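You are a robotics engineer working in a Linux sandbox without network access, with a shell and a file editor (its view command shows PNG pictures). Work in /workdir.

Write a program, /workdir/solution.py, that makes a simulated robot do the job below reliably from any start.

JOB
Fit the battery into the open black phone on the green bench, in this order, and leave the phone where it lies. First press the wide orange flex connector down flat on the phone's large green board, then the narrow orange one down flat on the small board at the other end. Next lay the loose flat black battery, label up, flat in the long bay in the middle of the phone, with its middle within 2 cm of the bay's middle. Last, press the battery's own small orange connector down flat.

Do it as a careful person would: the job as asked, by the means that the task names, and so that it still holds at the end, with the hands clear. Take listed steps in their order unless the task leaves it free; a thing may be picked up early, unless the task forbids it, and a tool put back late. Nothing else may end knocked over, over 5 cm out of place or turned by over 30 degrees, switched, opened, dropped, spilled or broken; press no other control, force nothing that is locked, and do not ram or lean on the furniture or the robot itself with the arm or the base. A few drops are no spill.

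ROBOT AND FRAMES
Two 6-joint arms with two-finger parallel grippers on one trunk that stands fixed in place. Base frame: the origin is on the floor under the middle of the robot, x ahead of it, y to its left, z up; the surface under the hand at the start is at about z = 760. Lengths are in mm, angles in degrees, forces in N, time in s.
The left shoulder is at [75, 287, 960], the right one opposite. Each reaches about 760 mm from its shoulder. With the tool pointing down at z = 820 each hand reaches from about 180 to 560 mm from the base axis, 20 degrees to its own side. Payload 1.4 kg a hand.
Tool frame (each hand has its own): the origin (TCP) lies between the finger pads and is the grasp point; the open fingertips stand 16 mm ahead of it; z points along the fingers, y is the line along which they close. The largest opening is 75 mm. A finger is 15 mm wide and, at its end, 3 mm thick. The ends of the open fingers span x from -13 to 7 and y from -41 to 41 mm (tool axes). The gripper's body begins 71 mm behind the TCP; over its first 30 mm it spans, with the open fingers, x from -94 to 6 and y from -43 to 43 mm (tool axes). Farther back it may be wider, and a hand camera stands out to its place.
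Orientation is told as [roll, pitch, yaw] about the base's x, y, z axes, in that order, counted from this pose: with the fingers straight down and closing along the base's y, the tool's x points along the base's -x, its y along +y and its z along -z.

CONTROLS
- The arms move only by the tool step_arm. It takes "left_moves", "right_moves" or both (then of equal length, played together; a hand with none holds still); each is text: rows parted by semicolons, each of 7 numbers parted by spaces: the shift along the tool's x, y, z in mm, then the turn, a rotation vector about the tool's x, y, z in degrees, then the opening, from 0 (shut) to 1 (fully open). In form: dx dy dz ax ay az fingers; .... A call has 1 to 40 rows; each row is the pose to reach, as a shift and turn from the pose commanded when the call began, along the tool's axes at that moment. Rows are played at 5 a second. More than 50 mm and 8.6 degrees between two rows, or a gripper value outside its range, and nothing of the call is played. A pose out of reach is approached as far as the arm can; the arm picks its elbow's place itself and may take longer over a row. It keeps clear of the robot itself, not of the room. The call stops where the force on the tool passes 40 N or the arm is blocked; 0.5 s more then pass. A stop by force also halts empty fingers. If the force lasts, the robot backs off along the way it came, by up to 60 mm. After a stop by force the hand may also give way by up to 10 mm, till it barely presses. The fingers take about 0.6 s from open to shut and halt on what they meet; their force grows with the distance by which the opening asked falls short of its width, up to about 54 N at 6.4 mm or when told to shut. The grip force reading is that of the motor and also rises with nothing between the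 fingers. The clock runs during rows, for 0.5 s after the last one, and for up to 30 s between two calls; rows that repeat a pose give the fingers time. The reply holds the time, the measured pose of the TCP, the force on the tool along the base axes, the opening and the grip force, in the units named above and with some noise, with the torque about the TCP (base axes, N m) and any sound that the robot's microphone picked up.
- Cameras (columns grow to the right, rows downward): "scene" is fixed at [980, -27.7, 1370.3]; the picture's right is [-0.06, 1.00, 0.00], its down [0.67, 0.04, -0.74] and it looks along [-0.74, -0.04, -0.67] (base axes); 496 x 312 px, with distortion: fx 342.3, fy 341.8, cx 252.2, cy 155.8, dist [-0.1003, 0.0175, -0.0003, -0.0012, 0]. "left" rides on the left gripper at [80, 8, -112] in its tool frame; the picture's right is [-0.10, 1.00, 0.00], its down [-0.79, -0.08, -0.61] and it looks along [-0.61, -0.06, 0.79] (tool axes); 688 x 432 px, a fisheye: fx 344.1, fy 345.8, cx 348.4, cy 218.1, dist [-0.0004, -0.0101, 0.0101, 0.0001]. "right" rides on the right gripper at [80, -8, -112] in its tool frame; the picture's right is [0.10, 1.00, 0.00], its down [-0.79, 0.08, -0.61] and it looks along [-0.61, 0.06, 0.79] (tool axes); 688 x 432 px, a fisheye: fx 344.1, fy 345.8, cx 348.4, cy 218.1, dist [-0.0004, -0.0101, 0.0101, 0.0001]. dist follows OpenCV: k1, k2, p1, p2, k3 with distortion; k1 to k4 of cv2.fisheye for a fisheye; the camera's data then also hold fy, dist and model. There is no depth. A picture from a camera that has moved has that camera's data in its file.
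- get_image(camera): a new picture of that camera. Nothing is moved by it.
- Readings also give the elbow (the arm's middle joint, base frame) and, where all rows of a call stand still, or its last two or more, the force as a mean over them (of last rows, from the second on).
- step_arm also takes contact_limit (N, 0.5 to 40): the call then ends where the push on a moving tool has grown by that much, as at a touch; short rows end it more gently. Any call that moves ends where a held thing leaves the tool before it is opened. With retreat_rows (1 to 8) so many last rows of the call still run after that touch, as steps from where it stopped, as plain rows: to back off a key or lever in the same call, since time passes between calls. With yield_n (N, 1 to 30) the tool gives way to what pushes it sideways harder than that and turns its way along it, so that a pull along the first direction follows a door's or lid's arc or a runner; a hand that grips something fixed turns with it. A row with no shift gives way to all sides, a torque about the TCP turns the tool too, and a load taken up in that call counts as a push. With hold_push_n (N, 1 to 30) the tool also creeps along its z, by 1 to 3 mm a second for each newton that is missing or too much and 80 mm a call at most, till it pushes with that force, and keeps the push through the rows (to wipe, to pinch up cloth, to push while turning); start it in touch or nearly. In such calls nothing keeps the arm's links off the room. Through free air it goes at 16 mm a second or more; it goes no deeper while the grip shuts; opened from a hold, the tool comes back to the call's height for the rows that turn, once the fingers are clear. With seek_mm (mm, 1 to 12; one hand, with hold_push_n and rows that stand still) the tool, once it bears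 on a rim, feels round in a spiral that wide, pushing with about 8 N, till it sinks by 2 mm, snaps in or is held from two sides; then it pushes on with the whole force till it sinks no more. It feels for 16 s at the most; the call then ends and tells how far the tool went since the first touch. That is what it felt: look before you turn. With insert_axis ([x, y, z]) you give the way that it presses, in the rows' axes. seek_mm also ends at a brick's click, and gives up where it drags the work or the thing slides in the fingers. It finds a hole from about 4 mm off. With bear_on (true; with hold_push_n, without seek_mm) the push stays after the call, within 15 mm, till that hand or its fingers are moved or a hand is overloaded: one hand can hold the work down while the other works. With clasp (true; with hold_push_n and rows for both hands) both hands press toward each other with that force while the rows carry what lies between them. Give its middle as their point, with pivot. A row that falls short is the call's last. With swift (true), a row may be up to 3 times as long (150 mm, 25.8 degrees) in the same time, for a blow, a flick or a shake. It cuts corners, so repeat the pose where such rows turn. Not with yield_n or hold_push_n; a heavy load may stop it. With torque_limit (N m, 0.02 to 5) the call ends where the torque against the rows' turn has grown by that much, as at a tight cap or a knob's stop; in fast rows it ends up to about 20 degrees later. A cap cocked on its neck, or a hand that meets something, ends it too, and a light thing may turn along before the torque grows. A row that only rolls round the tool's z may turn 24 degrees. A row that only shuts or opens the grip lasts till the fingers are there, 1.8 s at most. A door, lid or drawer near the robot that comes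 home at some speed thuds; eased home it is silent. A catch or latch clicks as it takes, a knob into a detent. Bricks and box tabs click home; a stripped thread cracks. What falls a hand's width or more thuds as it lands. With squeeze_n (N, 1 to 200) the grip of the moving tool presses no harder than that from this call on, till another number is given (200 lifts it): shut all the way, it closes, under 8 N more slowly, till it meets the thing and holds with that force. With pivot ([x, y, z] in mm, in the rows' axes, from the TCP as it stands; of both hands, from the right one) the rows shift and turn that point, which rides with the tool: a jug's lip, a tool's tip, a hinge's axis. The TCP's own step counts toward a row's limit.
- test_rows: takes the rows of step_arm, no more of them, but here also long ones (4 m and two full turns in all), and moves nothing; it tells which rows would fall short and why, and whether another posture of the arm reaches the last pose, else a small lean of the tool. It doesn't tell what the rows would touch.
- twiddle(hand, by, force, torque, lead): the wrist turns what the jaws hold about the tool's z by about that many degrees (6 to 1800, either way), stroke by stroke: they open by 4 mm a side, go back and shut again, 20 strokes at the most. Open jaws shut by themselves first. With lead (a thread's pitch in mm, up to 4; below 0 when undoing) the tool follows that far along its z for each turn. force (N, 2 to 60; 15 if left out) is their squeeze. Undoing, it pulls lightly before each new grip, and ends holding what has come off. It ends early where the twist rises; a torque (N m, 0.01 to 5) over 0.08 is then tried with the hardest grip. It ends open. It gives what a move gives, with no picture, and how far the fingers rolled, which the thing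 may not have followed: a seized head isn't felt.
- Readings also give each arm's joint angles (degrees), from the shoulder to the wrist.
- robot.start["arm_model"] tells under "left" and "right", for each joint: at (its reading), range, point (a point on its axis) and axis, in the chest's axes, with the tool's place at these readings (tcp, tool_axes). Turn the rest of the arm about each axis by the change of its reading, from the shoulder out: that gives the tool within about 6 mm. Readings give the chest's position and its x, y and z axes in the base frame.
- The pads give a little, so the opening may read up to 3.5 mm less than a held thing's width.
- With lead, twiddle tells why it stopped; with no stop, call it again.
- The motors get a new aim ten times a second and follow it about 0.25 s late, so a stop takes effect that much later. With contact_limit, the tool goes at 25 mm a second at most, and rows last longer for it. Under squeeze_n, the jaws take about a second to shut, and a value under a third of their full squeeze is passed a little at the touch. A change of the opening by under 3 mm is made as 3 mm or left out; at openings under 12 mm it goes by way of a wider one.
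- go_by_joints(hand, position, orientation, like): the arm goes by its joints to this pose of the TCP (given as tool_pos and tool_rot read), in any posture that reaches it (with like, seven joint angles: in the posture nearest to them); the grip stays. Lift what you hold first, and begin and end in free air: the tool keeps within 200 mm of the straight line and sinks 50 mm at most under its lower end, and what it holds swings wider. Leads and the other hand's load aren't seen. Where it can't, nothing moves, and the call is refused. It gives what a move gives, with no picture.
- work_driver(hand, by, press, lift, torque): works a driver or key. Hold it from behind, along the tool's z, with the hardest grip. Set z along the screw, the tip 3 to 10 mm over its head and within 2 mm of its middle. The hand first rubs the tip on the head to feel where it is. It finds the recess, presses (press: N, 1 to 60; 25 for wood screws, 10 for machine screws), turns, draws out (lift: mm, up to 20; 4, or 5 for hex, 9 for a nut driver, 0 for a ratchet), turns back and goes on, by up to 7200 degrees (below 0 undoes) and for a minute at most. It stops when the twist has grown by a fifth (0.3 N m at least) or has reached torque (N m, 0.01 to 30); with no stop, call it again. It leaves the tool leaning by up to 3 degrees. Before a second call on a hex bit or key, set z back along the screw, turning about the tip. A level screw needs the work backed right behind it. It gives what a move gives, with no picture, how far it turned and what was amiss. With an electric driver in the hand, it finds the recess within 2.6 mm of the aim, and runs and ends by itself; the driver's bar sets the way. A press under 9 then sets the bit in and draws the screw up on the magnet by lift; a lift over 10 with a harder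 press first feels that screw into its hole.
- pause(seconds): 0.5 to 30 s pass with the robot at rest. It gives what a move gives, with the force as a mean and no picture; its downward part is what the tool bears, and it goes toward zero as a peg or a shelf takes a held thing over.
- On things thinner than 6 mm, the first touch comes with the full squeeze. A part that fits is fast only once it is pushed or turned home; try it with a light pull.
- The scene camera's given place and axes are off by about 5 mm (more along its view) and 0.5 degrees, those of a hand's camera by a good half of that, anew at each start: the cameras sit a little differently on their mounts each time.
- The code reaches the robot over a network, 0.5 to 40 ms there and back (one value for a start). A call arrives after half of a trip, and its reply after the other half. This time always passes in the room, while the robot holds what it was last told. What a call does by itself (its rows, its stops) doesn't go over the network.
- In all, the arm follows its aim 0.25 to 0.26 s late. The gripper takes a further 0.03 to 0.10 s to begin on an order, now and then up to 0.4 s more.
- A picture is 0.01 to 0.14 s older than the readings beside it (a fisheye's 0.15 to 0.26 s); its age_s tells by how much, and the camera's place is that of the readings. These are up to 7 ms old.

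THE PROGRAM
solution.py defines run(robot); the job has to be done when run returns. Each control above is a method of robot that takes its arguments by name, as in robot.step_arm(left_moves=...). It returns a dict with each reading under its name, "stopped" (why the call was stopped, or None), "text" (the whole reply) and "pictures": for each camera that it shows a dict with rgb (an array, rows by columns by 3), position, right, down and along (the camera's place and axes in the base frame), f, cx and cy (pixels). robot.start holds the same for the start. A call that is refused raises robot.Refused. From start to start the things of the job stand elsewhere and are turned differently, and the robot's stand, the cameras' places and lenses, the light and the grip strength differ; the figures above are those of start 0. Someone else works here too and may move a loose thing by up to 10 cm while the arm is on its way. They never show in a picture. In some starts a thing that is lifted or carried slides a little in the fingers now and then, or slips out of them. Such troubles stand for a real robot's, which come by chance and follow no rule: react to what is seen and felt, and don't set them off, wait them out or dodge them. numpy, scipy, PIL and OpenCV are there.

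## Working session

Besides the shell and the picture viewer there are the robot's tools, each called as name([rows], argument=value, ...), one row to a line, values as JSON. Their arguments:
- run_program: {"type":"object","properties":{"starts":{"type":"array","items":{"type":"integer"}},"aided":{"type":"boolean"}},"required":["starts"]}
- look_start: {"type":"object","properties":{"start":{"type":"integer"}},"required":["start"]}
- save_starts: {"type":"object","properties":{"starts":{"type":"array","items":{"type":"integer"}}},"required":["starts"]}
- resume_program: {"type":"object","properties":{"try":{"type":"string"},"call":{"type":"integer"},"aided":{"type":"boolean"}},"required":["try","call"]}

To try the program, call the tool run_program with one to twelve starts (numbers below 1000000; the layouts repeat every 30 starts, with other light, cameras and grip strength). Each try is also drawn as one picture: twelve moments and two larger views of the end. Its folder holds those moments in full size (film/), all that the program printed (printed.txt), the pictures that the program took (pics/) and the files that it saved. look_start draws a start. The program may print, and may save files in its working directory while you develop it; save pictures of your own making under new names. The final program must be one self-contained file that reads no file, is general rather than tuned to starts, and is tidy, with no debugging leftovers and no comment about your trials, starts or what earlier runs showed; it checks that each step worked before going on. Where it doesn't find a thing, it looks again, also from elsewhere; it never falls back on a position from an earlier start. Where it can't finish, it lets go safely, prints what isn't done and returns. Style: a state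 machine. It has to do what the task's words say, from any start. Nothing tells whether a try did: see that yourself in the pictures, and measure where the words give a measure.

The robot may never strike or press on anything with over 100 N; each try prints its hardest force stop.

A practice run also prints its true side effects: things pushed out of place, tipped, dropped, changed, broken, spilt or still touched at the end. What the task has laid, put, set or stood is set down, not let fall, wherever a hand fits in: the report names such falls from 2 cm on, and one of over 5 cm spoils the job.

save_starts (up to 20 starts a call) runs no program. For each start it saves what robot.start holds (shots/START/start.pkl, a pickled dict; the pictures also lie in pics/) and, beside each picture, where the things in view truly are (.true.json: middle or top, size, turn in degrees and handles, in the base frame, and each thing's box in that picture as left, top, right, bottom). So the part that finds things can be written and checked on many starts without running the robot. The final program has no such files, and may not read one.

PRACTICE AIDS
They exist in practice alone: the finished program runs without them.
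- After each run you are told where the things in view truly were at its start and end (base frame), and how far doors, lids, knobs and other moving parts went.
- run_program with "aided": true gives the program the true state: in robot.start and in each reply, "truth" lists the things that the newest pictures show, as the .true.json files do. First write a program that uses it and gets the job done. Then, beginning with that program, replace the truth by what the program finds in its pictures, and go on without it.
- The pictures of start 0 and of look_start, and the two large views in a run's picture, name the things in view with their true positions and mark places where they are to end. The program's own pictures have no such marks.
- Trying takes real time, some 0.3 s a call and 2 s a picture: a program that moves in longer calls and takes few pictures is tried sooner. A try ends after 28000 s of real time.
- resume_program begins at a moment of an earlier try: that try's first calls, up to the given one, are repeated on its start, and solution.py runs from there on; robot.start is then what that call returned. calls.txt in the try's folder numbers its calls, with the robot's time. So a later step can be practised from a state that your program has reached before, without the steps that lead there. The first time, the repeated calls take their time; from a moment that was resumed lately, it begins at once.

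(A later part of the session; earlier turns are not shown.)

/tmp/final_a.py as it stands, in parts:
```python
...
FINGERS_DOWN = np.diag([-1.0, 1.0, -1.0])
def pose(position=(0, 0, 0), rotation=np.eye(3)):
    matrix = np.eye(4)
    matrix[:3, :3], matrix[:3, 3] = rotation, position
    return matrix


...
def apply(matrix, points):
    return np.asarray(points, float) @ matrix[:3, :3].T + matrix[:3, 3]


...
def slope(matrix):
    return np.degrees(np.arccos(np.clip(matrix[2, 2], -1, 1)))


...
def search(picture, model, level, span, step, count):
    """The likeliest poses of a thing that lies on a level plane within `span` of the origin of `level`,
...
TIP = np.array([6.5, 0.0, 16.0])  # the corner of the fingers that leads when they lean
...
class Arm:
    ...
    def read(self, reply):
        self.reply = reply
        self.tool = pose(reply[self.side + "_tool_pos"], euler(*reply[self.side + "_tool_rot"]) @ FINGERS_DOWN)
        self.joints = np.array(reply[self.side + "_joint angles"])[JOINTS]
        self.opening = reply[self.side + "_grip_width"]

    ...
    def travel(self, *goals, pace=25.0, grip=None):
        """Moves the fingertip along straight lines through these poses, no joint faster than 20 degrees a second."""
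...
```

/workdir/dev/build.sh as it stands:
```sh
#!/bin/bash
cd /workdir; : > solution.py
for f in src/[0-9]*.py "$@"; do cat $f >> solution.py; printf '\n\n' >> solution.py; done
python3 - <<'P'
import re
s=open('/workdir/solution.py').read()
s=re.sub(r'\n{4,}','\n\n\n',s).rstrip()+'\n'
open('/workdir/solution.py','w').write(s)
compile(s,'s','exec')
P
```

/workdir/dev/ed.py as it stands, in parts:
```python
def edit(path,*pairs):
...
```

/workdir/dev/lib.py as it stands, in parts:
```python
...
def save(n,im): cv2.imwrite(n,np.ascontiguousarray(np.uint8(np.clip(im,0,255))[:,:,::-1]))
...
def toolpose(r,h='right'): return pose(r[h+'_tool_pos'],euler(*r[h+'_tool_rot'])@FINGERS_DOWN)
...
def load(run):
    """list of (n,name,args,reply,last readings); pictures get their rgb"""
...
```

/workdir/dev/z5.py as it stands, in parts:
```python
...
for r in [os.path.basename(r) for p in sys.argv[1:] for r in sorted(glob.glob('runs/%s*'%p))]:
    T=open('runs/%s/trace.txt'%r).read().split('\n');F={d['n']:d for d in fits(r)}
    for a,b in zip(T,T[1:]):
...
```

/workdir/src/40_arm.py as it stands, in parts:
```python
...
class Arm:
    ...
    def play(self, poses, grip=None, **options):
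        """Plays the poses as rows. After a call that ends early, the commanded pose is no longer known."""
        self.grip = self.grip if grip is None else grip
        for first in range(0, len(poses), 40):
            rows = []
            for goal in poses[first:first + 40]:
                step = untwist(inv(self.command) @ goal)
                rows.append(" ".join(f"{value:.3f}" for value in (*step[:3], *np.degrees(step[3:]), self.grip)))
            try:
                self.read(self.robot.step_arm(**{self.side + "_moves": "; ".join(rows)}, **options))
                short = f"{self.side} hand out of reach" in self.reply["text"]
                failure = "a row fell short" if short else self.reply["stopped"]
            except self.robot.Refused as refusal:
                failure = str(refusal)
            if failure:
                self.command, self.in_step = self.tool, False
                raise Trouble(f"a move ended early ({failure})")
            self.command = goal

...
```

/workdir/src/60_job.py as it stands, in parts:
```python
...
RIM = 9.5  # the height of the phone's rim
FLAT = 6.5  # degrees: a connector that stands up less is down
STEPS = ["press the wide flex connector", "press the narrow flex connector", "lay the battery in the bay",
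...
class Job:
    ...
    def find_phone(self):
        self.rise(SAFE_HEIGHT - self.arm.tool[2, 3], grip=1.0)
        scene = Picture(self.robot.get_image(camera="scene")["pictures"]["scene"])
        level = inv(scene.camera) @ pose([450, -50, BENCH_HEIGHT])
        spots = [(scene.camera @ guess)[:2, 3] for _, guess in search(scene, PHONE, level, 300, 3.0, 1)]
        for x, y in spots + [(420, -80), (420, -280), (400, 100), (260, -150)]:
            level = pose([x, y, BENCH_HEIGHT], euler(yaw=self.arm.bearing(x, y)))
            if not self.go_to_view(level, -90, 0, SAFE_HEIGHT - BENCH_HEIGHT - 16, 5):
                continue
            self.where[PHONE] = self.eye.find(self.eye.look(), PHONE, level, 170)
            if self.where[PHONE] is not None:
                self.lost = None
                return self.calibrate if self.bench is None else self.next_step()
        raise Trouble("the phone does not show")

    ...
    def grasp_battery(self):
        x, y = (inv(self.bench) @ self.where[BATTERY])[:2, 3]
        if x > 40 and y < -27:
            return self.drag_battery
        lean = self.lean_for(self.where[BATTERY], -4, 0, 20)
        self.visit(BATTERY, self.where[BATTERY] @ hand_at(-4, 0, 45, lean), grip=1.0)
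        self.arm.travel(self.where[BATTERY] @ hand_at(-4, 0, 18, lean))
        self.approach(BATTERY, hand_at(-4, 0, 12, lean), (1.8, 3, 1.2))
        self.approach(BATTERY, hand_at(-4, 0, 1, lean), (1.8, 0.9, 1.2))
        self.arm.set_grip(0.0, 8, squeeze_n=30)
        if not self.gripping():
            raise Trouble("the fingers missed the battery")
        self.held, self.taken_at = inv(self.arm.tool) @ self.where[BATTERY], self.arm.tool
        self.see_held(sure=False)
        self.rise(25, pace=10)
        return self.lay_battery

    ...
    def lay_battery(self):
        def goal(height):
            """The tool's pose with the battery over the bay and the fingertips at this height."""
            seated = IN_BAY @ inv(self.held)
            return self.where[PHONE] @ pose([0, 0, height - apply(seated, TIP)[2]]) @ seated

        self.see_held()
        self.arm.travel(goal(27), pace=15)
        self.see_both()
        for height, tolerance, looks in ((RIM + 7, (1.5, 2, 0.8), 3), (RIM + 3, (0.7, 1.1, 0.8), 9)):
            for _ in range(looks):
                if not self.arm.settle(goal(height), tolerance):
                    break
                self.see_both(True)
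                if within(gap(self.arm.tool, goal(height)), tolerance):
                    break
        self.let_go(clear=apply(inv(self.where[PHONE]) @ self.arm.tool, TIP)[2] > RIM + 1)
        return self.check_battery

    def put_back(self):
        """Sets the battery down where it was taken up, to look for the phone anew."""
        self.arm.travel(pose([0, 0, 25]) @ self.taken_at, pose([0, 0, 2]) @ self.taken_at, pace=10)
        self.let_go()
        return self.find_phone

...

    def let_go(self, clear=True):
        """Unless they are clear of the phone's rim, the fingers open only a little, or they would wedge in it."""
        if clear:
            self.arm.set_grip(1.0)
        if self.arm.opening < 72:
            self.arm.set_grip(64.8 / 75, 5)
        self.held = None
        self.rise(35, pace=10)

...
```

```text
truly, at the start (base frame, mm): wide flex connector middle [394.0, -71.0, 770.0], turned to 24.1 degrees (shut 0.0, open 100.0); narrow flex connector middle [326.0, -148.0, 770.0], turned to 22.0 degrees (shut 0.0, open 100.0); phone battery middle [446.0, 40.0, 762.0], turned -135.0 degrees; open black phone middle [367.0, -96.0, 766.0], turned -136.0 degrees; charging board middle [311.0, -141.0, 767.0], turned -136.0 degrees; packed screen guard middle [369.0, -94.0, 761.0], turned -136.0 degrees; station power switch middle [521.0, -96.0, 859.0], turned to -11.0 degrees (shut -11.0, open 11.0); main board middle [407.0, -57.0, 768.0], turned -138.0 degrees; antenna lead middle [180.0, -192.0, 761.0]; insulating tape roll middle [270.0, -296.0, 768.0], turned -135.0 degrees; air dial middle [513.0, -92.0, 800.0], turned to 135.0 degrees (shut 0.0, open 270.0); USB plug middle [375.0, 223.0, 745.0], turned -47.0 degrees; pry stick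 middle [273.0, -332.0, 762.0], turned -29.0 degrees; heat dial middle [548.0, -57.0, 800.0], turned to 135.0 degrees (shut 0.0, open 270.0); phone charger middle [407.0, 253.0, 745.0], turned -47.0 degrees; screw tray middle [197.0, -345.0, 769.0], turned -135.0 degrees
truly, at the end (base frame, mm): wide flex connector middle [394.0, -71.0, 768.0], turned to 1.4 degrees (shut 0.0, open 100.0); narrow flex connector middle [325.0, -149.0, 768.0], turned to 1.5 degrees (shut 0.0, open 100.0); phone battery middle [355.0, -107.0, 769.0], turned -140.0 degrees; open black phone middle [366.0, -96.0, 766.0], turned -136.0 degrees; battery connector middle [409.0, -91.0, 769.0], turned to -0.0 degrees (shut 0.0, open 100.0); station power switch middle [521.0, -96.0, 859.0], turned to -11.0 degrees (shut -11.0, open 11.0); power key middle [407.0, -111.0, 766.0], slid to -0.0 (shut 0.0, open 1.0); main board middle [407.0, -58.0, 767.0], turned -139.0 degrees; air dial middle [513.0, -92.0, 800.0], turned to 135.0 degrees (shut 0.0, open 270.0); packed screen guard middle [369.0, -94.0, 761.0], turned -136.0 degrees; heat dial middle [548.0, -57.0, 800.0], turned to 135.0 degrees (shut 0.0, open 270.0); charging board middle [311.0, -141.0, 767.0], turned -136.0 degrees; front camera module middle [331.0, -189.0, 762.0], turned -136.0 degrees; hot air station middle [653.0, -141.0, 844.0], turned -135.0 degrees; insulating tape roll middle [270.0, -296.0, 768.0], turned -135.0 degrees; antenna lead middle [180.0, -192.0, 761.0]
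truly, parts that move: wide flex connector turns from 0 (shut) to 100 (open) degrees: 24.1 at the start, 1.2 to 24.1 on the way, 1.4 at the end; narrow flex connector turns from 0 (shut) to 100 (open) degrees: 22 at the start, 0.5 to 22 on the way, 1.5 at the end; station power switch turns from -11 (shut) to 11 (open) degrees: -11 at the start, -11 to -11 on the way, -11 at the end; air dial turns from 0 (shut) to 270 (open) degrees: 135 at the start, 135 to 135 on the way, 135 at the end; heat dial turns from 0 (shut) to 270 (open) degrees: 135 at the start, 135 to 135 on the way, 135 at the end; spare socket switch turns from -11 (shut) to 11 (open) degrees: -11 at the start, -11 to -11 on the way, -11 at the end; charger socket switch turns from -11 (shut) to 11 (open) degrees: 11 at the start, 11 to 11 on the way, 11 at the end; tweezer arm turns from 0 (shut) to 4 (open) degrees: -0 at the start, -0 to -0 on the way, -0 at the end
The battery is fitted.

start 139: the program ran to its end; ended at 152 s after 132 calls; force stops 0; side effects: none; picture: runs/031_start139/film.png
truly, at the start (base frame, mm): wide flex connector middle [465.0, -142.0, 770.0], turned to 24.1 degrees (shut 0.0, open 100.0); narrow flex connector middle [397.0, -219.0, 770.0], turned to 22.0 degrees (shut 0.0, open 100.0); phone battery middle [563.0, -27.0, 762.0], turned -135.0 degrees; open black phone middle [437.0, -167.0, 766.0], turned -136.0 degrees; front camera module middle [402.0, -260.0, 762.0], turned -135.0 degrees; charging board middle [382.0, -212.0, 767.0], turned -136.0 degrees; insulating tape roll middle [341.0, -367.0, 768.0], turned -135.0 degrees; packed screen guard middle [440.0, -165.0, 761.0], turned -136.0 degrees; antenna lead middle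 [251.0, -263.0, 761.0]; USB plug middle [446.0, 152.0, 745.0], turned -47.0 degrees; pry stick middle [344.0, -403.0, 762.0], turned -29.0 degrees; main board middle [478.0, -128.0, 768.0], turned -138.0 degrees; phone charger middle [478.0, 182.0, 745.0], turned -47.0 degrees; station power switch middle [591.0, -167.0, 859.0], turned to -11.0 degrees (shut -11.0, open 11.0); screw tray middle [268.0, -416.0, 769.0], turned -135.0 degrees; charger socket switch middle [450.0, 230.0, 739.0], turned to 11.0 degrees (shut -11.0, open 11.0)
truly, at the end (base frame, mm): wide flex connector middle [467.0, -141.0, 768.0], turned to 1.4 degrees (shut 0.0, open 100.0); narrow flex connector middle [398.0, -218.0, 768.0], turned to 1.6 degrees (shut 0.0, open 100.0); phone battery middle [428.0, -176.0, 769.0], turned -137.0 degrees; open black phone middle [439.0, -166.0, 766.0], turned -136.0 degrees; battery connector middle [481.0, -158.0, 769.0], turned to -0.0 degrees (shut 0.0, open 100.0); station power switch middle [591.0, -167.0, 859.0], turned to -11.0 degrees (shut -11.0, open 11.0); power key middle [479.0, -181.0, 766.0], slid to -0.0 (shut 0.0, open 1.0); main board middle [480.0, -127.0, 767.0], turned -138.0 degrees; air dial middle [584.0, -163.0, 800.0], turned to 135.0 degrees (shut 0.0, open 270.0); packed screen guard middle [440.0, -165.0, 761.0], turned -136.0 degrees; heat dial middle [619.0, -128.0, 800.0], turned to 135.0 degrees (shut 0.0, open 270.0); charging board middle [383.0, -210.0, 767.0], turned -136.0 degrees; front camera module middle [402.0, -260.0, 762.0], turned -135.0 degrees; hot air station middle [723.0, -211.0, 844.0], turned -135.0 degrees; insulating tape roll middle [341.0, -367.0, 768.0], turned -135.0 degrees; antenna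 lead middle [251.0, -263.0, 761.0]
truly, parts that move: wide flex connector turns from 0 (shut) to 100 (open) degrees: 24.1 at the start, 1.2 to 24.1 on the way, 1.4 at the end; narrow flex connector turns from 0 (shut) to 100 (open) degrees: 22 at the start, 0.3 to 22 on the way, 1.6 at the end; station power switch turns from -11 (shut) to 11 (open) degrees: -11 at the start, -11 to -11 on the way, -11 at the end; charger socket switch turns from -11 (shut) to 11 (open) degrees: 11 at the start, 11 to 11 on the way, 11 at the end; air dial turns from 0 (shut) to 270 (open) degrees: 135 at the start, 135 to 135 on the way, 135 at the end; spare socket switch turns from -11 (shut) to 11 (open) degrees: -11 at the start, -11 to -11 on the way, -11 at the end; heat dial turns from 0 (shut) to 270 (open) degrees: 135 at the start, 135 to 135 on the way, 135 at the end; tweezer arm turns from 0 (shut) to 4 (open) degrees: -0 at the start, -0 to -0 on the way, -0 at the end
The battery is fitted.

start 140: the program ran to its end; ended at 163 s after 140 calls; force stops 0; side effects: none; picture: runs/031_start140/film.png
truly, at the start (base frame, mm): wide flex connector middle [500.0, -36.0, 770.0], turned to 24.1 degrees (shut 0.0, open 100.0); narrow flex connector middle [432.0, -113.0, 770.0], turned to 22.0 degrees (shut 0.0, open 100.0); phone battery middle [603.0, 16.0, 762.0], turned -135.0 degrees; open black phone middle [473.0, -61.0, 766.0], turned -136.0 degrees; insulating tape roll middle [376.0, -261.0, 768.0], turned -135.0 degrees; antenna lead middle [286.0, -157.0, 761.0]; charging board middle [417.0, -106.0, 767.0], turned -136.0 degrees; pry stick middle [379.0, -297.0, 762.0], turned -29.0 degrees; screw tray middle [303.0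, -310.0, 769.0], turned -135.0 degrees; packed screen guard middle [475.0, -59.0, 761.0], turned -136.0 degrees; main board middle [513.0, -22.0, 768.0], turned -138.0 degrees; cross-head precision screwdriver middle [370.0, -406.0, 767.0], turned -140.0 degrees; opening pick middle [293.0, -405.0, 761.0], turned -135.0 degrees; USB plug middle [481.0, 258.0, 745.0], turned -47.0 degrees; star precision screwdriver middle [393.0, -434.0, 767.0], turned -136.0 degrees; station power switch middle [627.0, -61.0, 859.0], turned to -11.0 degrees (shut -11.0, open 11.0)
truly, at the end (base frame, mm): wide flex connector middle [479.0, -56.0, 768.0], turned to 1.4 degrees (shut 0.0, open 100.0); narrow flex connector middle [414.0, -137.0, 768.0], turned to 1.5 degrees (shut 0.0, open 100.0); phone battery middle [441.0, -93.0, 769.0], turned -135.0 degrees; open black phone middle [452.0, -82.0, 766.0], turned -134.0 degrees; battery connector middle [494.0, -73.0, 769.0], turned to -0.0 degrees (shut 0.0, open 100.0); main board middle [491.0, -42.0, 767.0], turned -136.0 degrees; station power switch middle [627.0, -61.0, 859.0], turned to -11.0 degrees (shut -11.0, open 11.0); packed screen guard middle [476.0, -59.0, 761.0], turned -136.0 degrees; air dial middle [619.0, -57.0, 800.0], turned to 135.0 degrees (shut 0.0, open 270.0); front camera module middle [439.0, -157.0, 762.0], turned -132.0 degrees; charging board middle [398.0, -130.0, 767.0], turned -134.0 degrees; heat dial middle [654.0, -22.0, 800.0], turned to 135.0 degrees (shut 0.0, open 270.0); insulating tape roll middle [376.0, -261.0, 768.0], turned -135.0 degrees; antenna lead middle [286.0, -157.0, 761.0]; hot air station middle [759.0, -105.0, 844.0], turned -135.0 degrees; back cover middle [626.0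, -286.0, 761.0], turned -132.0 degrees
truly, parts that move: wide flex connector turns from 0 (shut) to 100 (open) degrees: 24.1 at the start, 1.2 to 24.1 on the way, 1.4 at the end; narrow flex connector turns from 0 (shut) to 100 (open) degrees: 22 at the start, 0.3 to 22 on the way, 1.5 at the end; station power switch turns from -11 (shut) to 11 (open) degrees: -11 at the start, -11 to -11 on the way, -11 at the end; air dial turns from 0 (shut) to 270 (open) degrees: 135 at the start, 135 to 135 on the way, 135 at the end; heat dial turns from 0 (shut) to 270 (open) degrees: 135 at the start, 135 to 135 on the way, 135 at the end; spare socket switch turns from -11 (shut) to 11 (open) degrees: -11 at the start, -11 to -11 on the way, -11 at the end; tweezer arm turns from 0 (shut) to 4 (open) degrees: -0 at the start, -0 to -0 on the way, -0 at the end; battery connector turns from 0 (shut) to 100 (open) degrees: 55 at the start, -0 to 55 on the way, -0 at the end
Trouble at lay_battery: the phone has moved.
The battery is fitted.

start 141: the program ran to its end; ended at 154 s after 128 calls; force stops 0; side effects: none; picture: runs/031_start141/film.png
truly, at the start (base frame, mm): wide flex connector middle [465.0, -1.0, 770.0], turned to 24.1 degrees (shut 0.0, open 100.0); narrow flex connector middle [397.0, -78.0, 770.0], turned to 22.0 degrees (shut 0.0, open 100.0); phone battery middle [548.0, 148.0, 762.0], turned -135.0 degrees; open black phone middle [437.0, -25.0, 766.0], turned -136.0 degrees; charging board middle [382.0, -70.0, 767.0], turned -136.0 degrees; front camera module middle [402.0, -118.0, 762.0], turned -135.0 degrees; antenna lead middle [251.0, -122.0, 761.0]; packed screen guard middle [440.0, -23.0, 761.0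], turned -136.0 degrees; insulating tape roll middle [341.0, -226.0, 768.0], turned -135.0 degrees; main board middle [478.0, 14.0, 768.0], turned -138.0 degrees; pry stick middle [344.0, -261.0, 762.0], turned -29.0 degrees; USB plug middle [446.0, 293.0, 745.0], turned -47.0 degrees; screw tray middle [268.0, -274.0, 769.0], turned -135.0 degrees; phone charger middle [478.0, 323.0, 745.0], turned -47.0 degrees; station power switch middle [591.0, -26.0, 859.0], turned to -11.0 degrees (shut -11.0, open 11.0); charger socket switch middle [450.0, 372.0, 739.0], turned to 11.0 degrees (shut -11.0, open 11.0)
truly, at the end (base frame, mm): wide flex connector middle [466.0, 0.0, 768.0], turned to 1.4 degrees (shut 0.0, open 100.0); narrow flex connector middle [397.0, -77.0, 768.0], turned to 1.5 degrees (shut 0.0, open 100.0); phone battery middle [427.0, -35.0, 769.0], turned -137.0 degrees; open black phone middle [438.0, -25.0, 766.0], turned -136.0 degrees; battery connector middle [480.0, -17.0, 769.0], turned to -0.0 degrees (shut 0.0, open 100.0); station power switch middle [591.0, -26.0, 859.0], turned to -11.0 degrees (shut -11.0, open 11.0); power key middle [479.0, -40.0, 766.0], slid to -0.0 (shut 0.0, open 1.0); main board middle [479.0, 14.0, 767.0], turned -138.0 degrees; air dial middle [584.0, -21.0, 800.0], turned to 135.0 degrees (shut 0.0, open 270.0); packed screen guard middle [440.0, -23.0, 761.0], turned -136.0 degrees; heat dial middle [619.0, 14.0, 800.0], turned to 135.0 degrees (shut 0.0, open 270.0); charging board middle [383.0, -69.0, 767.0], turned -136.0 degrees; front camera module middle [402.0, -118.0, 762.0], turned -135.0 degrees; hot air station middle [723.0, -70.0, 844.0], turned -135.0 degrees; insulating tape roll middle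 [341.0, -226.0, 768.0], turned -135.0 degrees; antenna lead middle [251.0, -122.0, 761.0]
truly, parts that move: wide flex connector turns from 0 (shut) to 100 (open) degrees: 24.1 at the start, 1.2 to 24.1 on the way, 1.4 at the end; narrow flex connector turns from 0 (shut) to 100 (open) degrees: 22 at the start, 0.3 to 22 on the way, 1.5 at the end; station power switch turns from -11 (shut) to 11 (open) degrees: -11 at the start, -11 to -11 on the way, -11 at the end; charger socket switch turns from -11 (shut) to 11 (open) degrees: 11 at the start, 11 to 11 on the way, 11 at the end; air dial turns from 0 (shut) to 270 (open) degrees: 135 at the start, 135 to 135 on the way, 135 at the end; spare socket switch turns from -11 (shut) to 11 (open) degrees: -11 at the start, -11 to -11 on the way, -11 at the end; heat dial turns from 0 (shut) to 270 (open) degrees: 135 at the start, 135 to 135 on the way, 135 at the end; tweezer arm turns from 0 (shut) to 4 (open) degrees: -0 at the start, -0 to -0 on the way, -0 at the end
The battery is fitted.

start 142: the program ran to its end; ended at 136 s after 110 calls; force stops 0; side effects: none; picture: runs/031_start142/film.png
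truly, at the start (base frame, mm): wide flex connector middle [465.0, -142.0, 770.0], turned to 24.1 degrees (shut 0.0, open 100.0); narrow flex connector middle [397.0, -219.0, 770.0], turned to 22.0 degrees (shut 0.0, open 100.0); phone battery middle [564.0, 2.0, 762.0], turned -135.0 degrees; open black phone middle [437.0, -167.0, 766.0], turned -136.0 degrees; USB plug middle [446.0, 152.0, 745.0], turned -47.0 degrees; phone charger middle [478.0, 182.0, 745.0], turned -47.0 degrees; antenna lead middle [251.0, -263.0, 761.0]; charging board middle [382.0, -212.0, 767.0], turned -136.0 degrees; charger socket switch middle [450.0, 230.0, 739.0], turned to 11.0 degrees (shut -11.0, open 11.0); spare socket switch middle [435.0, 246.0, 739.0], turned to -11.0 degrees (shut -11.0, open 11.0); front camera module middle [402.0, -260.0, 762.0], turned -135.0 degrees; insulating tape roll middle [341.0, -367.0, 768.0], turned -135.0 degrees; pry stick middle [344.0, -403.0, 762.0], turned -29.0 degrees; screw tray middle [268.0, -416.0, 769.0], turned -135.0 degrees; packed screen guard middle [440.0, -165.0, 761.0], turned -136.0 degrees; main board middle [478.0, -128.0, 768.0], turned -138.0 degrees
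truly, at the end (base frame, mm): wide flex connector middle [468.0, -141.0, 768.0], turned to 1.4 degrees (shut 0.0, open 100.0); narrow flex connector middle [400.0, -219.0, 768.0], turned to 1.5 degrees (shut 0.0, open 100.0); phone battery middle [429.0, -176.0, 769.0], turned -136.0 degrees; open black phone middle [440.0, -166.0, 766.0], turned -136.0 degrees; battery connector middle [482.0, -157.0, 769.0], turned to -0.0 degrees (shut 0.0, open 100.0); station power switch middle [591.0, -167.0, 859.0], turned to -11.0 degrees (shut -11.0, open 11.0); main board middle [480.0, -127.0, 767.0], turned -138.0 degrees; air dial middle [584.0, -163.0, 800.0], turned to 135.0 degrees (shut 0.0, open 270.0); packed screen guard middle [440.0, -164.0, 761.0], turned -136.0 degrees; heat dial middle [619.0, -128.0, 800.0], turned to 135.0 degrees (shut 0.0, open 270.0); charging board middle [385.0, -211.0, 767.0], turned -136.0 degrees; front camera module middle [402.0, -260.0, 762.0], turned -135.0 degrees; hot air station middle [723.0, -211.0, 844.0], turned -135.0 degrees; insulating tape roll middle [341.0, -367.0, 768.0], turned -135.0 degrees; antenna lead middle [251.0, -263.0, 761.0]; back cover middle [590.0, -392.0, 761.0], turned -132.0 degrees
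truly, parts that move: wide flex connector turns from 0 (shut) to 100 (open) degrees: 24.1 at the start, 1.2 to 24.1 on the way, 1.4 at the end; narrow flex connector turns from 0 (shut) to 100 (open) degrees: 22 at the start, 0.3 to 22 on the way, 1.5 at the end; charger socket switch turns from -11 (shut) to 11 (open) degrees: 11 at the start, 11 to 11 on the way, 11 at the end; spare socket switch turns from -11 (shut) to 11 (open) degrees: -11 at the start, -11 to -11 on the way, -11 at the end; station power switch turns from -11 (shut) to 11 (open) degrees: -11 at the start, -11 to -11 on the way, -11 at the end; air dial turns from 0 (shut) to 270 (open) degrees: 135 at the start, 135 to 135 on the way, 135 at the end; heat dial turns from 0 (shut) to 270 (open) degrees: 135 at the start, 135 to 135 on the way, 135 at the end; tweezer arm turns from 0 (shut) to 4 (open) degrees: -0 at the start, -0 to -0 on the way, -0 at the end
The battery is fitted.

start 143: the program ran to its end; ended at 140 s after 120 calls; force stops 0; side effects: none; picture: runs/031_start143/film.png
truly, at the start (base frame, mm): wide flex connector middle [429.0, -107.0, 770.0], turned to 24.1 degrees (shut 0.0, open 100.0); narrow flex connector middle [362.0, -184.0, 770.0], turned to 22.0 degrees (shut 0.0, open 100.0); phone battery middle [486.0, 4.0, 762.0], turned -135.0 degrees; open black phone middle [402.0, -131.0, 766.0], turned -136.0 degrees; charging board middle [346.0, -176.0, 767.0], turned -136.0 degrees; front camera module middle [367.0, -225.0, 762.0], turned -135.0 degrees; antenna lead middle [215.0, -228.0, 761.0]; USB plug middle [410.0, 187.0, 745.0], turned -47.0 degrees; packed screen guard middle [404.0, -129.0, 761.0], turned -136.0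 degrees; phone charger middle [442.0, 217.0, 745.0], turned -47.0 degrees; insulating tape roll middle [306.0, -332.0, 768.0], turned -135.0 degrees; main board middle [442.0, -93.0, 768.0], turned -138.0 degrees; charger socket switch middle [415.0, 266.0, 739.0], turned to 11.0 degrees (shut -11.0, open 11.0); station power switch middle [556.0, -132.0, 859.0], turned to -11.0 degrees (shut -11.0, open 11.0); spare socket switch middle [400.0, 282.0, 739.0], turned to -11.0 degrees (shut -11.0, open 11.0); pry stick middle [309.0, -367.0, 762.0], turned -29.0 degrees
truly, at the end (base frame, mm): wide flex connector middle [430.0, -106.0, 768.0], turned to 1.4 degrees (shut 0.0, open 100.0); narrow flex connector middle [361.0, -184.0, 768.0], turned to 1.5 degrees (shut 0.0, open 100.0); phone battery middle [391.0, -142.0, 769.0], turned -137.0 degrees; open black phone middle [402.0, -131.0, 766.0], turned -136.0 degrees; battery connector middle [444.0, -123.0, 769.0], turned to -0.0 degrees (shut 0.0, open 100.0); station power switch middle [556.0, -132.0, 859.0], turned to -11.0 degrees (shut -11.0, open 11.0); main board middle [443.0, -93.0, 767.0], turned -139.0 degrees; air dial middle [549.0, -127.0, 800.0], turned to 135.0 degrees (shut 0.0, open 270.0); packed screen guard middle [404.0, -129.0, 761.0], turned -136.0 degrees; heat dial middle [584.0, -92.0, 800.0], turned to 135.0 degrees (shut 0.0, open 270.0); charging board middle [346.0, -176.0, 767.0], turned -136.0 degrees; front camera module middle [367.0, -225.0, 762.0], turned -135.0 degrees; hot air station middle [688.0, -176.0, 844.0], turned -135.0 degrees; insulating tape roll middle [306.0, -332.0, 768.0], turned -135.0 degrees; antenna lead middle [215.0, -228.0, 761.0]; back cover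 middle [555.0, -357.0, 761.0], turned -132.0 degrees
truly, parts that move: wide flex connector turns from 0 (shut) to 100 (open) degrees: 24.1 at the start, 1.2 to 24.1 on the way, 1.4 at the end; narrow flex connector turns from 0 (shut) to 100 (open) degrees: 22 at the start, 0.6 to 22 on the way, 1.5 at the end; charger socket switch turns from -11 (shut) to 11 (open) degrees: 11 at the start, 11 to 11 on the way, 11 at the end; station power switch turns from -11 (shut) to 11 (open) degrees: -11 at the start, -11 to -11 on the way, -11 at the end; spare socket switch turns from -11 (shut) to 11 (open) degrees: -11 at the start, -11 to -11 on the way, -11 at the end; air dial turns from 0 (shut) to 270 (open) degrees: 135 at the start, 135 to 135 on the way, 135 at the end; tweezer arm turns from 0 (shut) to 4 (open) degrees: -0 at the start, -0 to -0 on the way, -0 at the end; heat dial turns from 0 (shut) to 270 (open) degrees: 135 at the start, 135 to 135 on the way, 135 at the end
The battery is fitted.
```

```bash
cd /workdir; ls runs/031_start140/pics | grep png | tr '\n' ' '; cat runs/031_start140/calls.txt | tr '\n' ';' | sed 's/step_arm/s/g; s/get_image/I/g; s/ s / /g' | cut -c1-2500; ls runs/031_start140/film
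```

```text
000_left.png 000_right.png 000_scene.png 006_scene.png 008_right.png 011_right.png 013_right.png 015_right.png 019_right.png 029_right.png 031_right.png 036_right.png 047_right.png 049_right.png 054_right.png 065_right.png 069_right.png 071_right.png 076_right.png 081_right.png 083_right.png 085_right.png 087_right.png 089_right.png 091_right.png 095_right.png 097_right.png 102_right.png 104_right.png 108_right.png 110_right.png 113_right.png 116_right.png 119_right.png 123_right.png 125_right.png 127_right.png 131_right.png 134_right.png 139_right.png 141_right.png 144_right.png 148_right.png 150_right.png 154_right.png 163_right.png 1 4.0 s;2 5.3 s;3 6.0 go_by_joints;4 7.2 s;5 7.2 I;6 10.4 s;7 10.4 I;8 13.7 s;9 13.7 I;10 16.1 s;11 16.1 I;12 18.1 s;13 18.1 I;14 19.5 s;15 20.8 s;16 20.8 I;17 22.8 s;18 23.9 s;19 25.1 s;20 26.2 s;21 27.3 s;22 28.9 s;23 30.2 s;24 30.2 I;25 31.6 s;26 31.6 I;27 32.8 s;28 34.3 s;29 35.7 s;30 35.7 I;31 37.6 s;32 39.2 s;33 40.3 s;34 41.5 s;35 42.6 s;36 43.7 s;37 45.3 s;38 46.6 s;39 46.6 I;40 49.6 s;41 49.6 I;42 50.9 s;43 52.4 s;44 54.0 s;45 54.0 I;46 55.9 s;47 57.3 s;48 58.4 s;49 59.5 s;50 60.7 s;51 61.8 s;52 63.4 s;53 64.7 s;54 64.7 I;55 66.1 s;56 70.0 s;57 70.1 I;58 73.0 s;59 73.1 I;60 74.2 s;61 75.8 s;62 77.3 s;63 77.3 I;64 79.5 s;65 80.6 s;66 81.6 s;67 81.6 I;68 82.5 s;69 82.6 I;70 83.5 s;71 83.6 I;72 84.5 s;73 84.5 I;74 85.5 s;75 85.5 I;76 86.5 s;77 86.5 I;78 87.8 s;79 89.1 s;80 89.1 I;81 91.8 s;82 91.8 I;83 92.9 s;84 94.7 s;85 96.2 s;86 96.2 I;87 97.8 s;88 97.8 I;89 99.8 s;90 101.1 s;91 101.1 I;92 103.9 s;93 103.9 I;94 105.5 s;95 105.5 I;96 111.3 s;97 111.3 I;98 113.1 s;99 114.8 s;100 114.8 I;101 116.2 s;102 117.7 s;103 117.8 I;104 119.5 s;105 119.6 I;106 121.1 s;107 121.2 I;108 122.9 s;109 124.3 s;110 124.3 I;111 125.6 s;112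 127.0 s;113 127.0 I;114 128.6 s;115 130.3 s;116 134.8 s;117 134.9 I;118 138.0 s;119 138.1 I;120 140.4 s;121 141.8 s;122 141.8 I;123 144.3 s;124 145.9 s;125 145.9 I;126 147.1 s;127 147.1 I;128 148.2 s;129 149.8 s;130 151.1 s;131 151.1 I;132 153.1 s;133 154.4 s;134 155.6 s;135 156.7 s;136 157.8 s;137 159.4 s;138 160.7 s;139 160.7 I;140 162.7 s;
00_0s.png
01_7s.png
02_25s.png
03_36s.png
04_52s.png
05_65s.png
06_82s.png
07_93s.png
08_111s.png
09_124s.png
10_153s.png
11_163s.png
```

View /workdir/runs/031_start140/film.png

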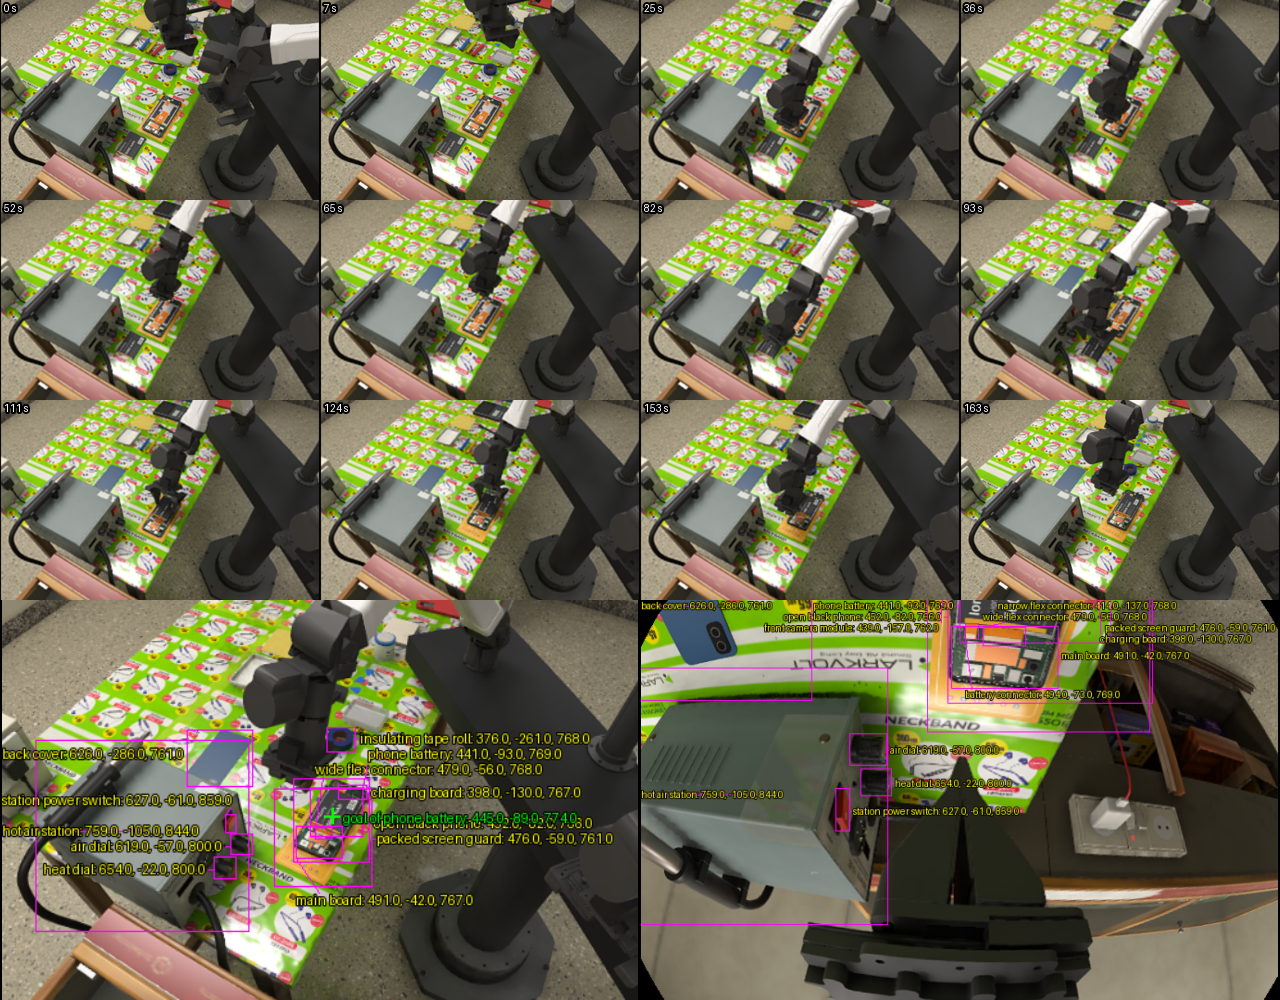

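```bash
cd /workdir; python3 - <<'P'
from PIL import Image,ImageDraw
import json,numpy as np
d='runs/031_start140/pics/'
ns=[97,102,104,108,110,113]
S=Image.new('RGB',(688*2,432*3))
for i,n in enumerate(ns):
    im=Image.open(d+'%03d_right.png'%n).convert('RGB');ImageDraw.Draw(im).text((5,5),str(n),fill='yellow');S.paste(im,(688*(i%2),432*(i//2)))
    j=json.load(open(d+'%03d_right.json'%n));print(n,{k:np.round(j[k],2).tolist() for k in('position','along')})
S.save('dev/a.png')
P
```

```text
97 {'position': [499.7, -73.5, 860.0], 'along': [0.64, 0.72, -0.27]}
102 {'position': [498.1, -73.5, 830.4], 'along': [0.64, 0.72, -0.28]}
104 {'position': [499.5, -71.6, 831.7], 'along': [0.64, 0.72, -0.27]}
108 {'position': [498.1, -72.7, 819.3], 'along': [0.64, 0.72, -0.26]}
110 {'position': [498.7, -72.7, 819.2], 'along': [0.64, 0.72, -0.26]}
113 {'position': [496.2, -74.5, 836.9], 'along': [0.63, 0.72, -0.28]}
```

View /workdir/dev/a.png

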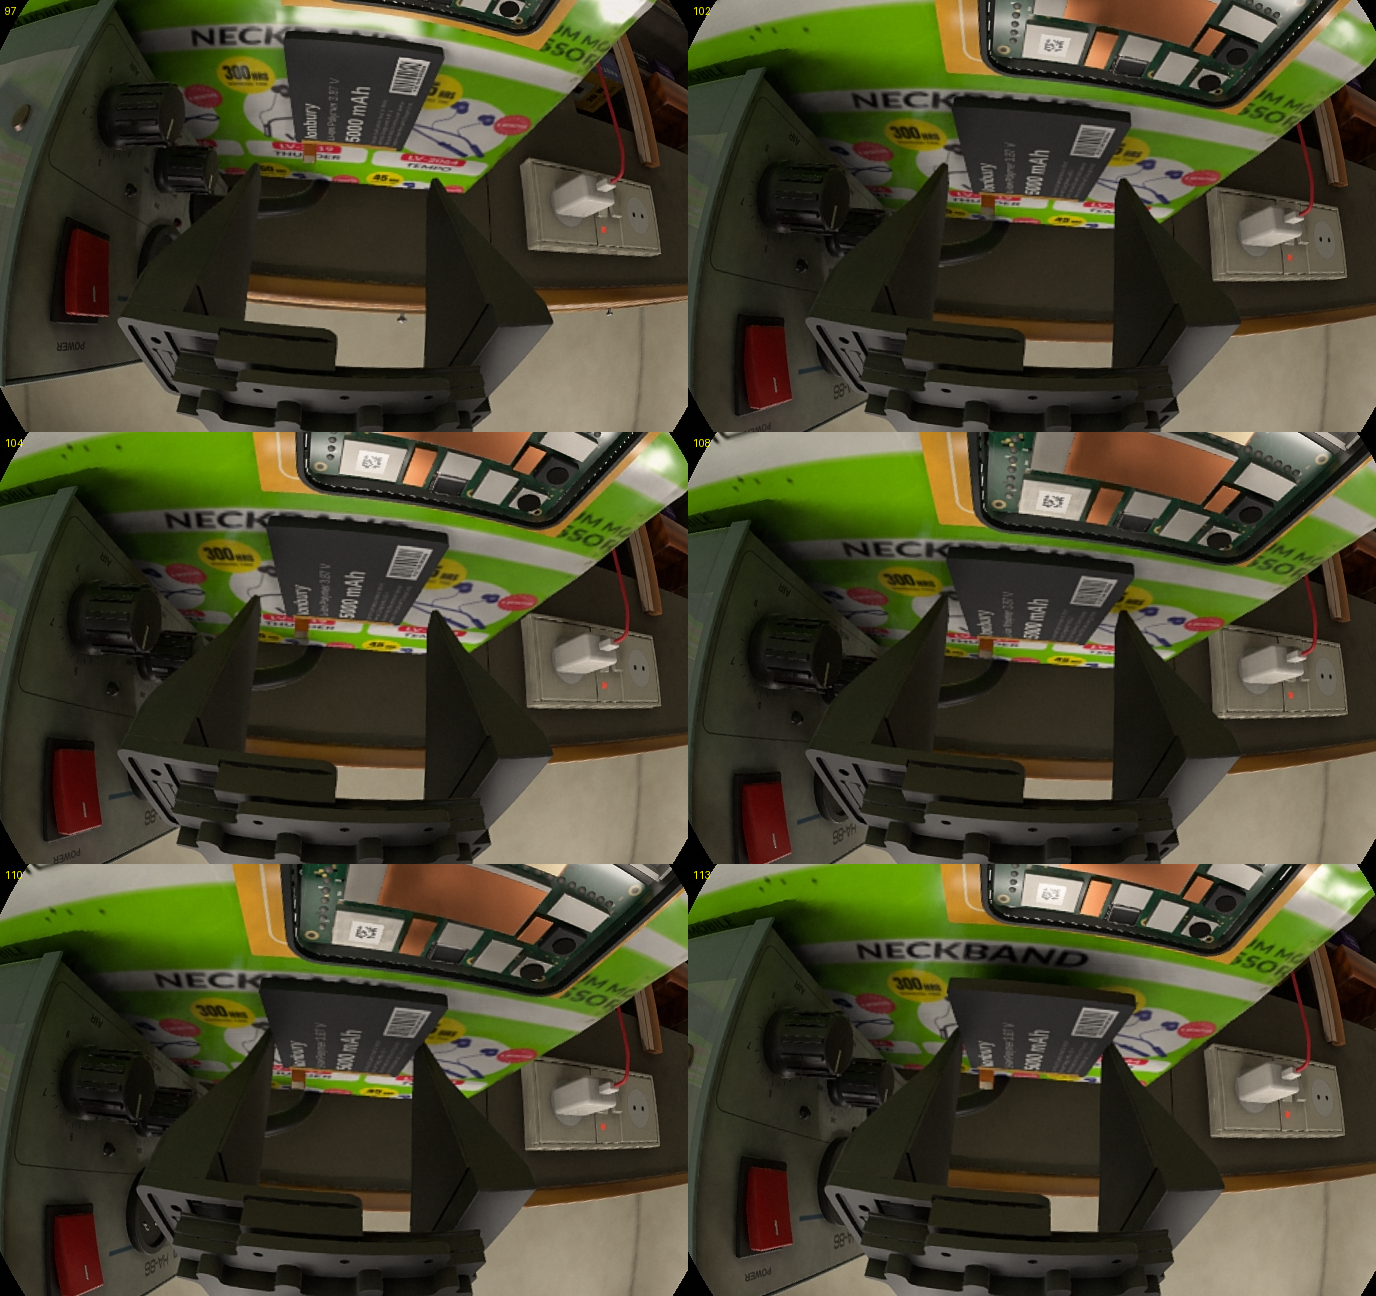

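```bash
cd /workdir; cat dev/lib.py | head -50; python3 - <<'P'
from PIL import Image,ImageDraw
d='runs/031_start140/pics/'
S=Image.new('RGB',(688*2,432))
for i,n in enumerate([113,116]):
    im=Image.open(d+'%03d_right.png'%n).convert('RGB');ImageDraw.Draw(im).text((5,5),str(n),fill='yellow');S.paste(im,(688*i,0))
S.save('dev/a.png')
P
```

```text
import glob,pickle,sys,time
for _f in sorted(glob.glob('/workdir/src/[0-9]*.py')): exec(compile(open(_f).read(),_f,'exec'))
def save(n,im): cv2.imwrite(n,np.ascontiguousarray(np.uint8(np.clip(im,0,255))[:,:,::-1]))
def draw(pic,pairs,z=2,crop=None):
    im=cv2.resize(np.uint8(255*(np.clip(pic.rgb,0,255)/255)**.75),None,fx=z,fy=z,interpolation=cv2.INTER_CUBIC)
    for (m,seen),c in zip(pairs,[(0,255,255),(255,0,255),(255,255,0),(255,0,0)]):
        px=pic.project(apply(seen,m.outline(seen)[0]))
        sh=pic.sample(px[:,None],pic.free)[:,0]>250
        for p,s in zip((px+.5)*z-.5,sh): cv2.circle(im,tuple(np.int32(p*16)),14 if s else 6,c,-1,cv2.LINE_AA,4)
    if crop: im=im[int(crop[1]*z):int(crop[3]*z),int(crop[0]*z):int(crop[2]*z)]
    return im
def tile(ims,n):
    ims=list(ims)
    while len(ims)%n: ims.append(ims[0]*0)
    return np.vstack([np.hstack(ims[i:i+n]) for i in range(0,len(ims),n)])
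def show(T): 
    v=untwist(T); return ' '.join('%6.2f'%x for x in np.r_[v[:3],np.degrees(v[3:])])
def toolpose(r,h='right'): return pose(r[h+'_tool_pos'],euler(*r[h+'_tool_rot'])@FINGERS_DOWN)
def meas(pic,model,seen,win=2.5):
    points,along,outward,contrast=model.outline(seen);pixels=pic.project(apply(seen,points))
    t=pic.project(apply(seen,points+.1*along))-pixels;n=t[:,::-1]*[1,-1]/norm(t,axis=1)[:,None]
    n*=np.sign(np.sum(n*(pic.project(apply(seen,points+.1*outward))-pixels),1))[:,None]
    s,pl=edge_peaks(pic,pixels,n,contrast,win);b=np.argmax(s*np.exp(-.5*(pl/(win/1.5))**2),1);r=np.arange(len(b))
    return pixels+n*pl[r,b][:,None],n,s[r,b],pl[r,b]
import os,json
np.set_printoptions(suppress=True,precision=2,linewidth=200)
def load(run):
    """list of (n,name,args,reply,last readings); pictures get their rgb"""
    run=glob.glob('/workdir/runs/%s*'%run)[0];f=open(run+'/log.pkl','rb');L=[];last=None
    files=sorted(glob.glob(run+'/pics/*_right.png'));k=0
    while True:
        try: n,name,a,r=pickle.load(f)
        except EOFError: break
        if 'right_tool_pos' in r: last=r
        if 'right' in r['pictures']:
            r['pictures']['right']['rgb']=cv2.imread(files[k])[:,:,::-1];k+=1
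        L.append((n,name,a,r,last))
    return L
class Replay:
    """An Eye that is set to a logged picture."""
    def __init__(s,run):
        s.L=load(run);s.start=s.L[0][3];s.A=Arm(s,'right');s.E=Eye(s.A);s.pics=[l[0] for l in s.L if l[1]=='get_image' and 'right' in l[3]['pictures']]
        s.at(s.pics[0]);s.E.calibrate()
    def at(s,n):
        s.n=n;s.A.read(s.L[n][4]);return s.E.look()
    def get_image(s,camera): return s.L[s.n][3]
def ortho(pic,seen,x0,x1,y0,y1,z,k=8):
    y,x=np.meshgrid(np.arange(y0,y1,1/k),np.arange(x0,x1,1/k))
    return cv2.remap(pic.rgb,np.float32(pic.project(apply(seen,np.stack([x,y,x*0+z],-1)))),None,cv2.INTER_CUBIC)
def fits(run):
```

View /workdir/dev/a.png

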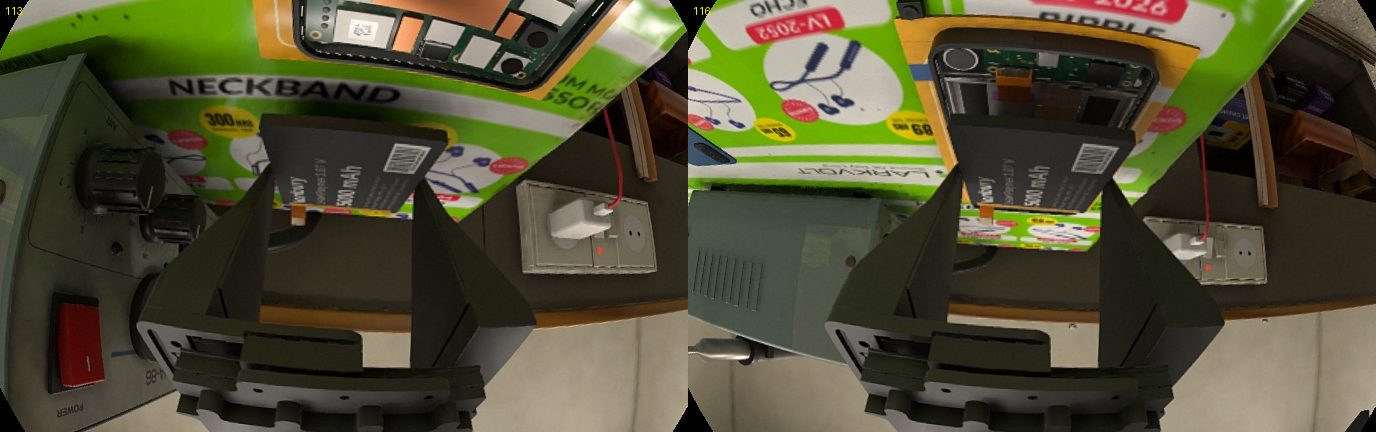

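```bash
cd /workdir; cat > dev/w1.py <<'P'
exec(open('dev/lib.py').read())
import re
def ld(run):
    f=open(run+'/log.pkl','rb');L=[]
    while True:
        try:L.append(pickle.load(f))
        except EOFError:return L
for run in sorted(sum([glob.glob('runs/%s*'%p) for p in sys.argv[1:]],[])):
    L=ld(run);T=open(run+'/trace.txt').read();out=[]
    for m in re.finditer(r'(\d+) == lay_battery',T):
        n=int(m[1]);tips=[(l[0],apply(toolpose(l[3]),TIP),l[3]) for l in L[:n+1] if l[1]=='step_arm']
        g=[t for t,l in zip(tips,[l for l in L[:n+1] if l[1]=='step_arm']) if l[2].get('squeeze_n')][-1]
        b=re.search(r'bay: (\S+) (\S+) (\S+) (\S+) (\S+)',T[m.end():])
        out.append('reach %.0f lean %.0f lift %.1f first bay %s'%(norm(g[1][:2]-[75,-287]),slope(toolpose(g[2])@pose(rotation=FINGERS_DOWN)),tips[-1][1][2]-g[1][2],b.groups() if b else ''))
    print(run[5:],' | '.join(out).replace("'",""))
P
python3 dev/w1.py 026 030
```

```text
026_start106 reach 569 lean 30 lift 20.9 first bay (-4.3, -1.6, 17.2, -0.1, 0.8)
026_start108 reach 498 lean 25 lift 23.7 first bay (-3.4, -2.1, 21.2, -0.4, 0.8)
026_start112 reach 567 lean 32 lift 21.3 first bay (-4.3, -2.6, 17.9, 0.2, 1.0)
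026_start113 reach 503 lean 23 lift 20.2 first bay (-3.1, -0.7, 19.2, -0.1, 0.6)
026_start114 reach 582 lean 32 lift 15.4 first bay (104.3, 12.9, 3.6, 0.3, 11.0) | reach 494 lean 15 lift 18.8 first bay (-4.2, 0.1, 17.5, 1.2, 1.1)
026_start115 reach 601 lean 36 lift 16.5 first bay (-2.0, 2.1, 15.5, 0.6, 0.6)
026_start116 reach 545 lean 24 lift 17.6 first bay (-4.3, 1.7, 17.2, 0.1, 0.4)
026_start117 reach 560 lean 28 lift 14.7 first bay (-1.7, 0.3, 18.2, -0.1, 0.6)
030_start120 reach 572 lean 30 lift 17.9 first bay (-4.5, -3.1, 16.1, -0.5, 1.3)
030_start121 reach 501 lean 25 lift 21.7 first bay (-3.9, 1.8, 19.4, 0.0, 0.6)
030_start122 reach 577 lean 33 lift 19.8 first bay (-4.2, -1.7, 18.5, -0.3, 0.8)
030_start123 reach 548 lean 25 lift 20.4 first bay (-3.2, 0.6, 19.7, 0.1, 0.9)
030_start124 reach 554 lean 26 lift 16.8 first bay (-2.8, 2.4, 18.9, -0.1, 0.9)
030_start125 reach 502 lean 21 lift 19.8 first bay (-5.5, 0.7, 17.0, -0.0, 0.8)
030_start126 reach 537 lean 23 lift 18.7 first bay (-4.0, 3.4, 18.1, 0.3, 0.4)
030_start127 reach 590 lean 35 lift 22.0 first bay (-8.8, 1.8, 19.1, 1.0, 1.0)
030_start128 reach 536 lean 24 lift 16.3 first bay (-5.5, -1.9, 17.0, -0.0, 1.2)
030_start129 reach 571 lean 31 lift 14.7 first bay (-2.8, -1.1, 20.0, -0.4, 0.8) | reach 482 lean 21 lift 22.6 first bay (-2.8, -1.1, 20.0, -0.4, 0.8)
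030_start130 reach 520 lean 22 lift 20.9 first bay (-0.5, -3.2, 18.0, -0.1, 0.4)
030_start131 reach 558 lean 29 lift 22.1 first bay (-2.1, -2.0, 21.2, -0.2, 0.2)
```

```bash
cd /workdir; python3 - <<'P'
import sys;sys.path.insert(0,'dev');from ed import edit
edit('src/60_job.py',
('''FLAT = 6.5 ''','''CARRY = 35.0  # the height at which the battery is carried: well over the rim, since the arm sags on its way
FLAT = 6.5 '''),
('''        self.arm.travel(goal(27), pace=15)
''','''        self.carry(goal(CARRY), goal(27))
'''),
('''        self.arm.travel(pose([0, 0, 25]) @ self.taken_at, pose([0, 0, 2]) @ self.taken_at, pace=10)
''','''        self.carry(pose([0, 0, CARRY]) @ self.taken_at)
        self.arm.travel(pose([0, 0, 2]) @ self.taken_at, pace=10)
'''),
('''    def let_go(self, clear=True):''','''    def carry(self, *goals):
        lift = self.taken_at[2, 3] + CARRY - self.arm.tool[2, 3]
        self.arm.travel(pose([0, 0, max(lift, 0)]) @ self.arm.tool, *goals, pace=15)

    def let_go(self, clear=True):'''))
P
dev/build.sh dev/log.py; awk 'length>120' src/*.py
```

```text
(no output)
```

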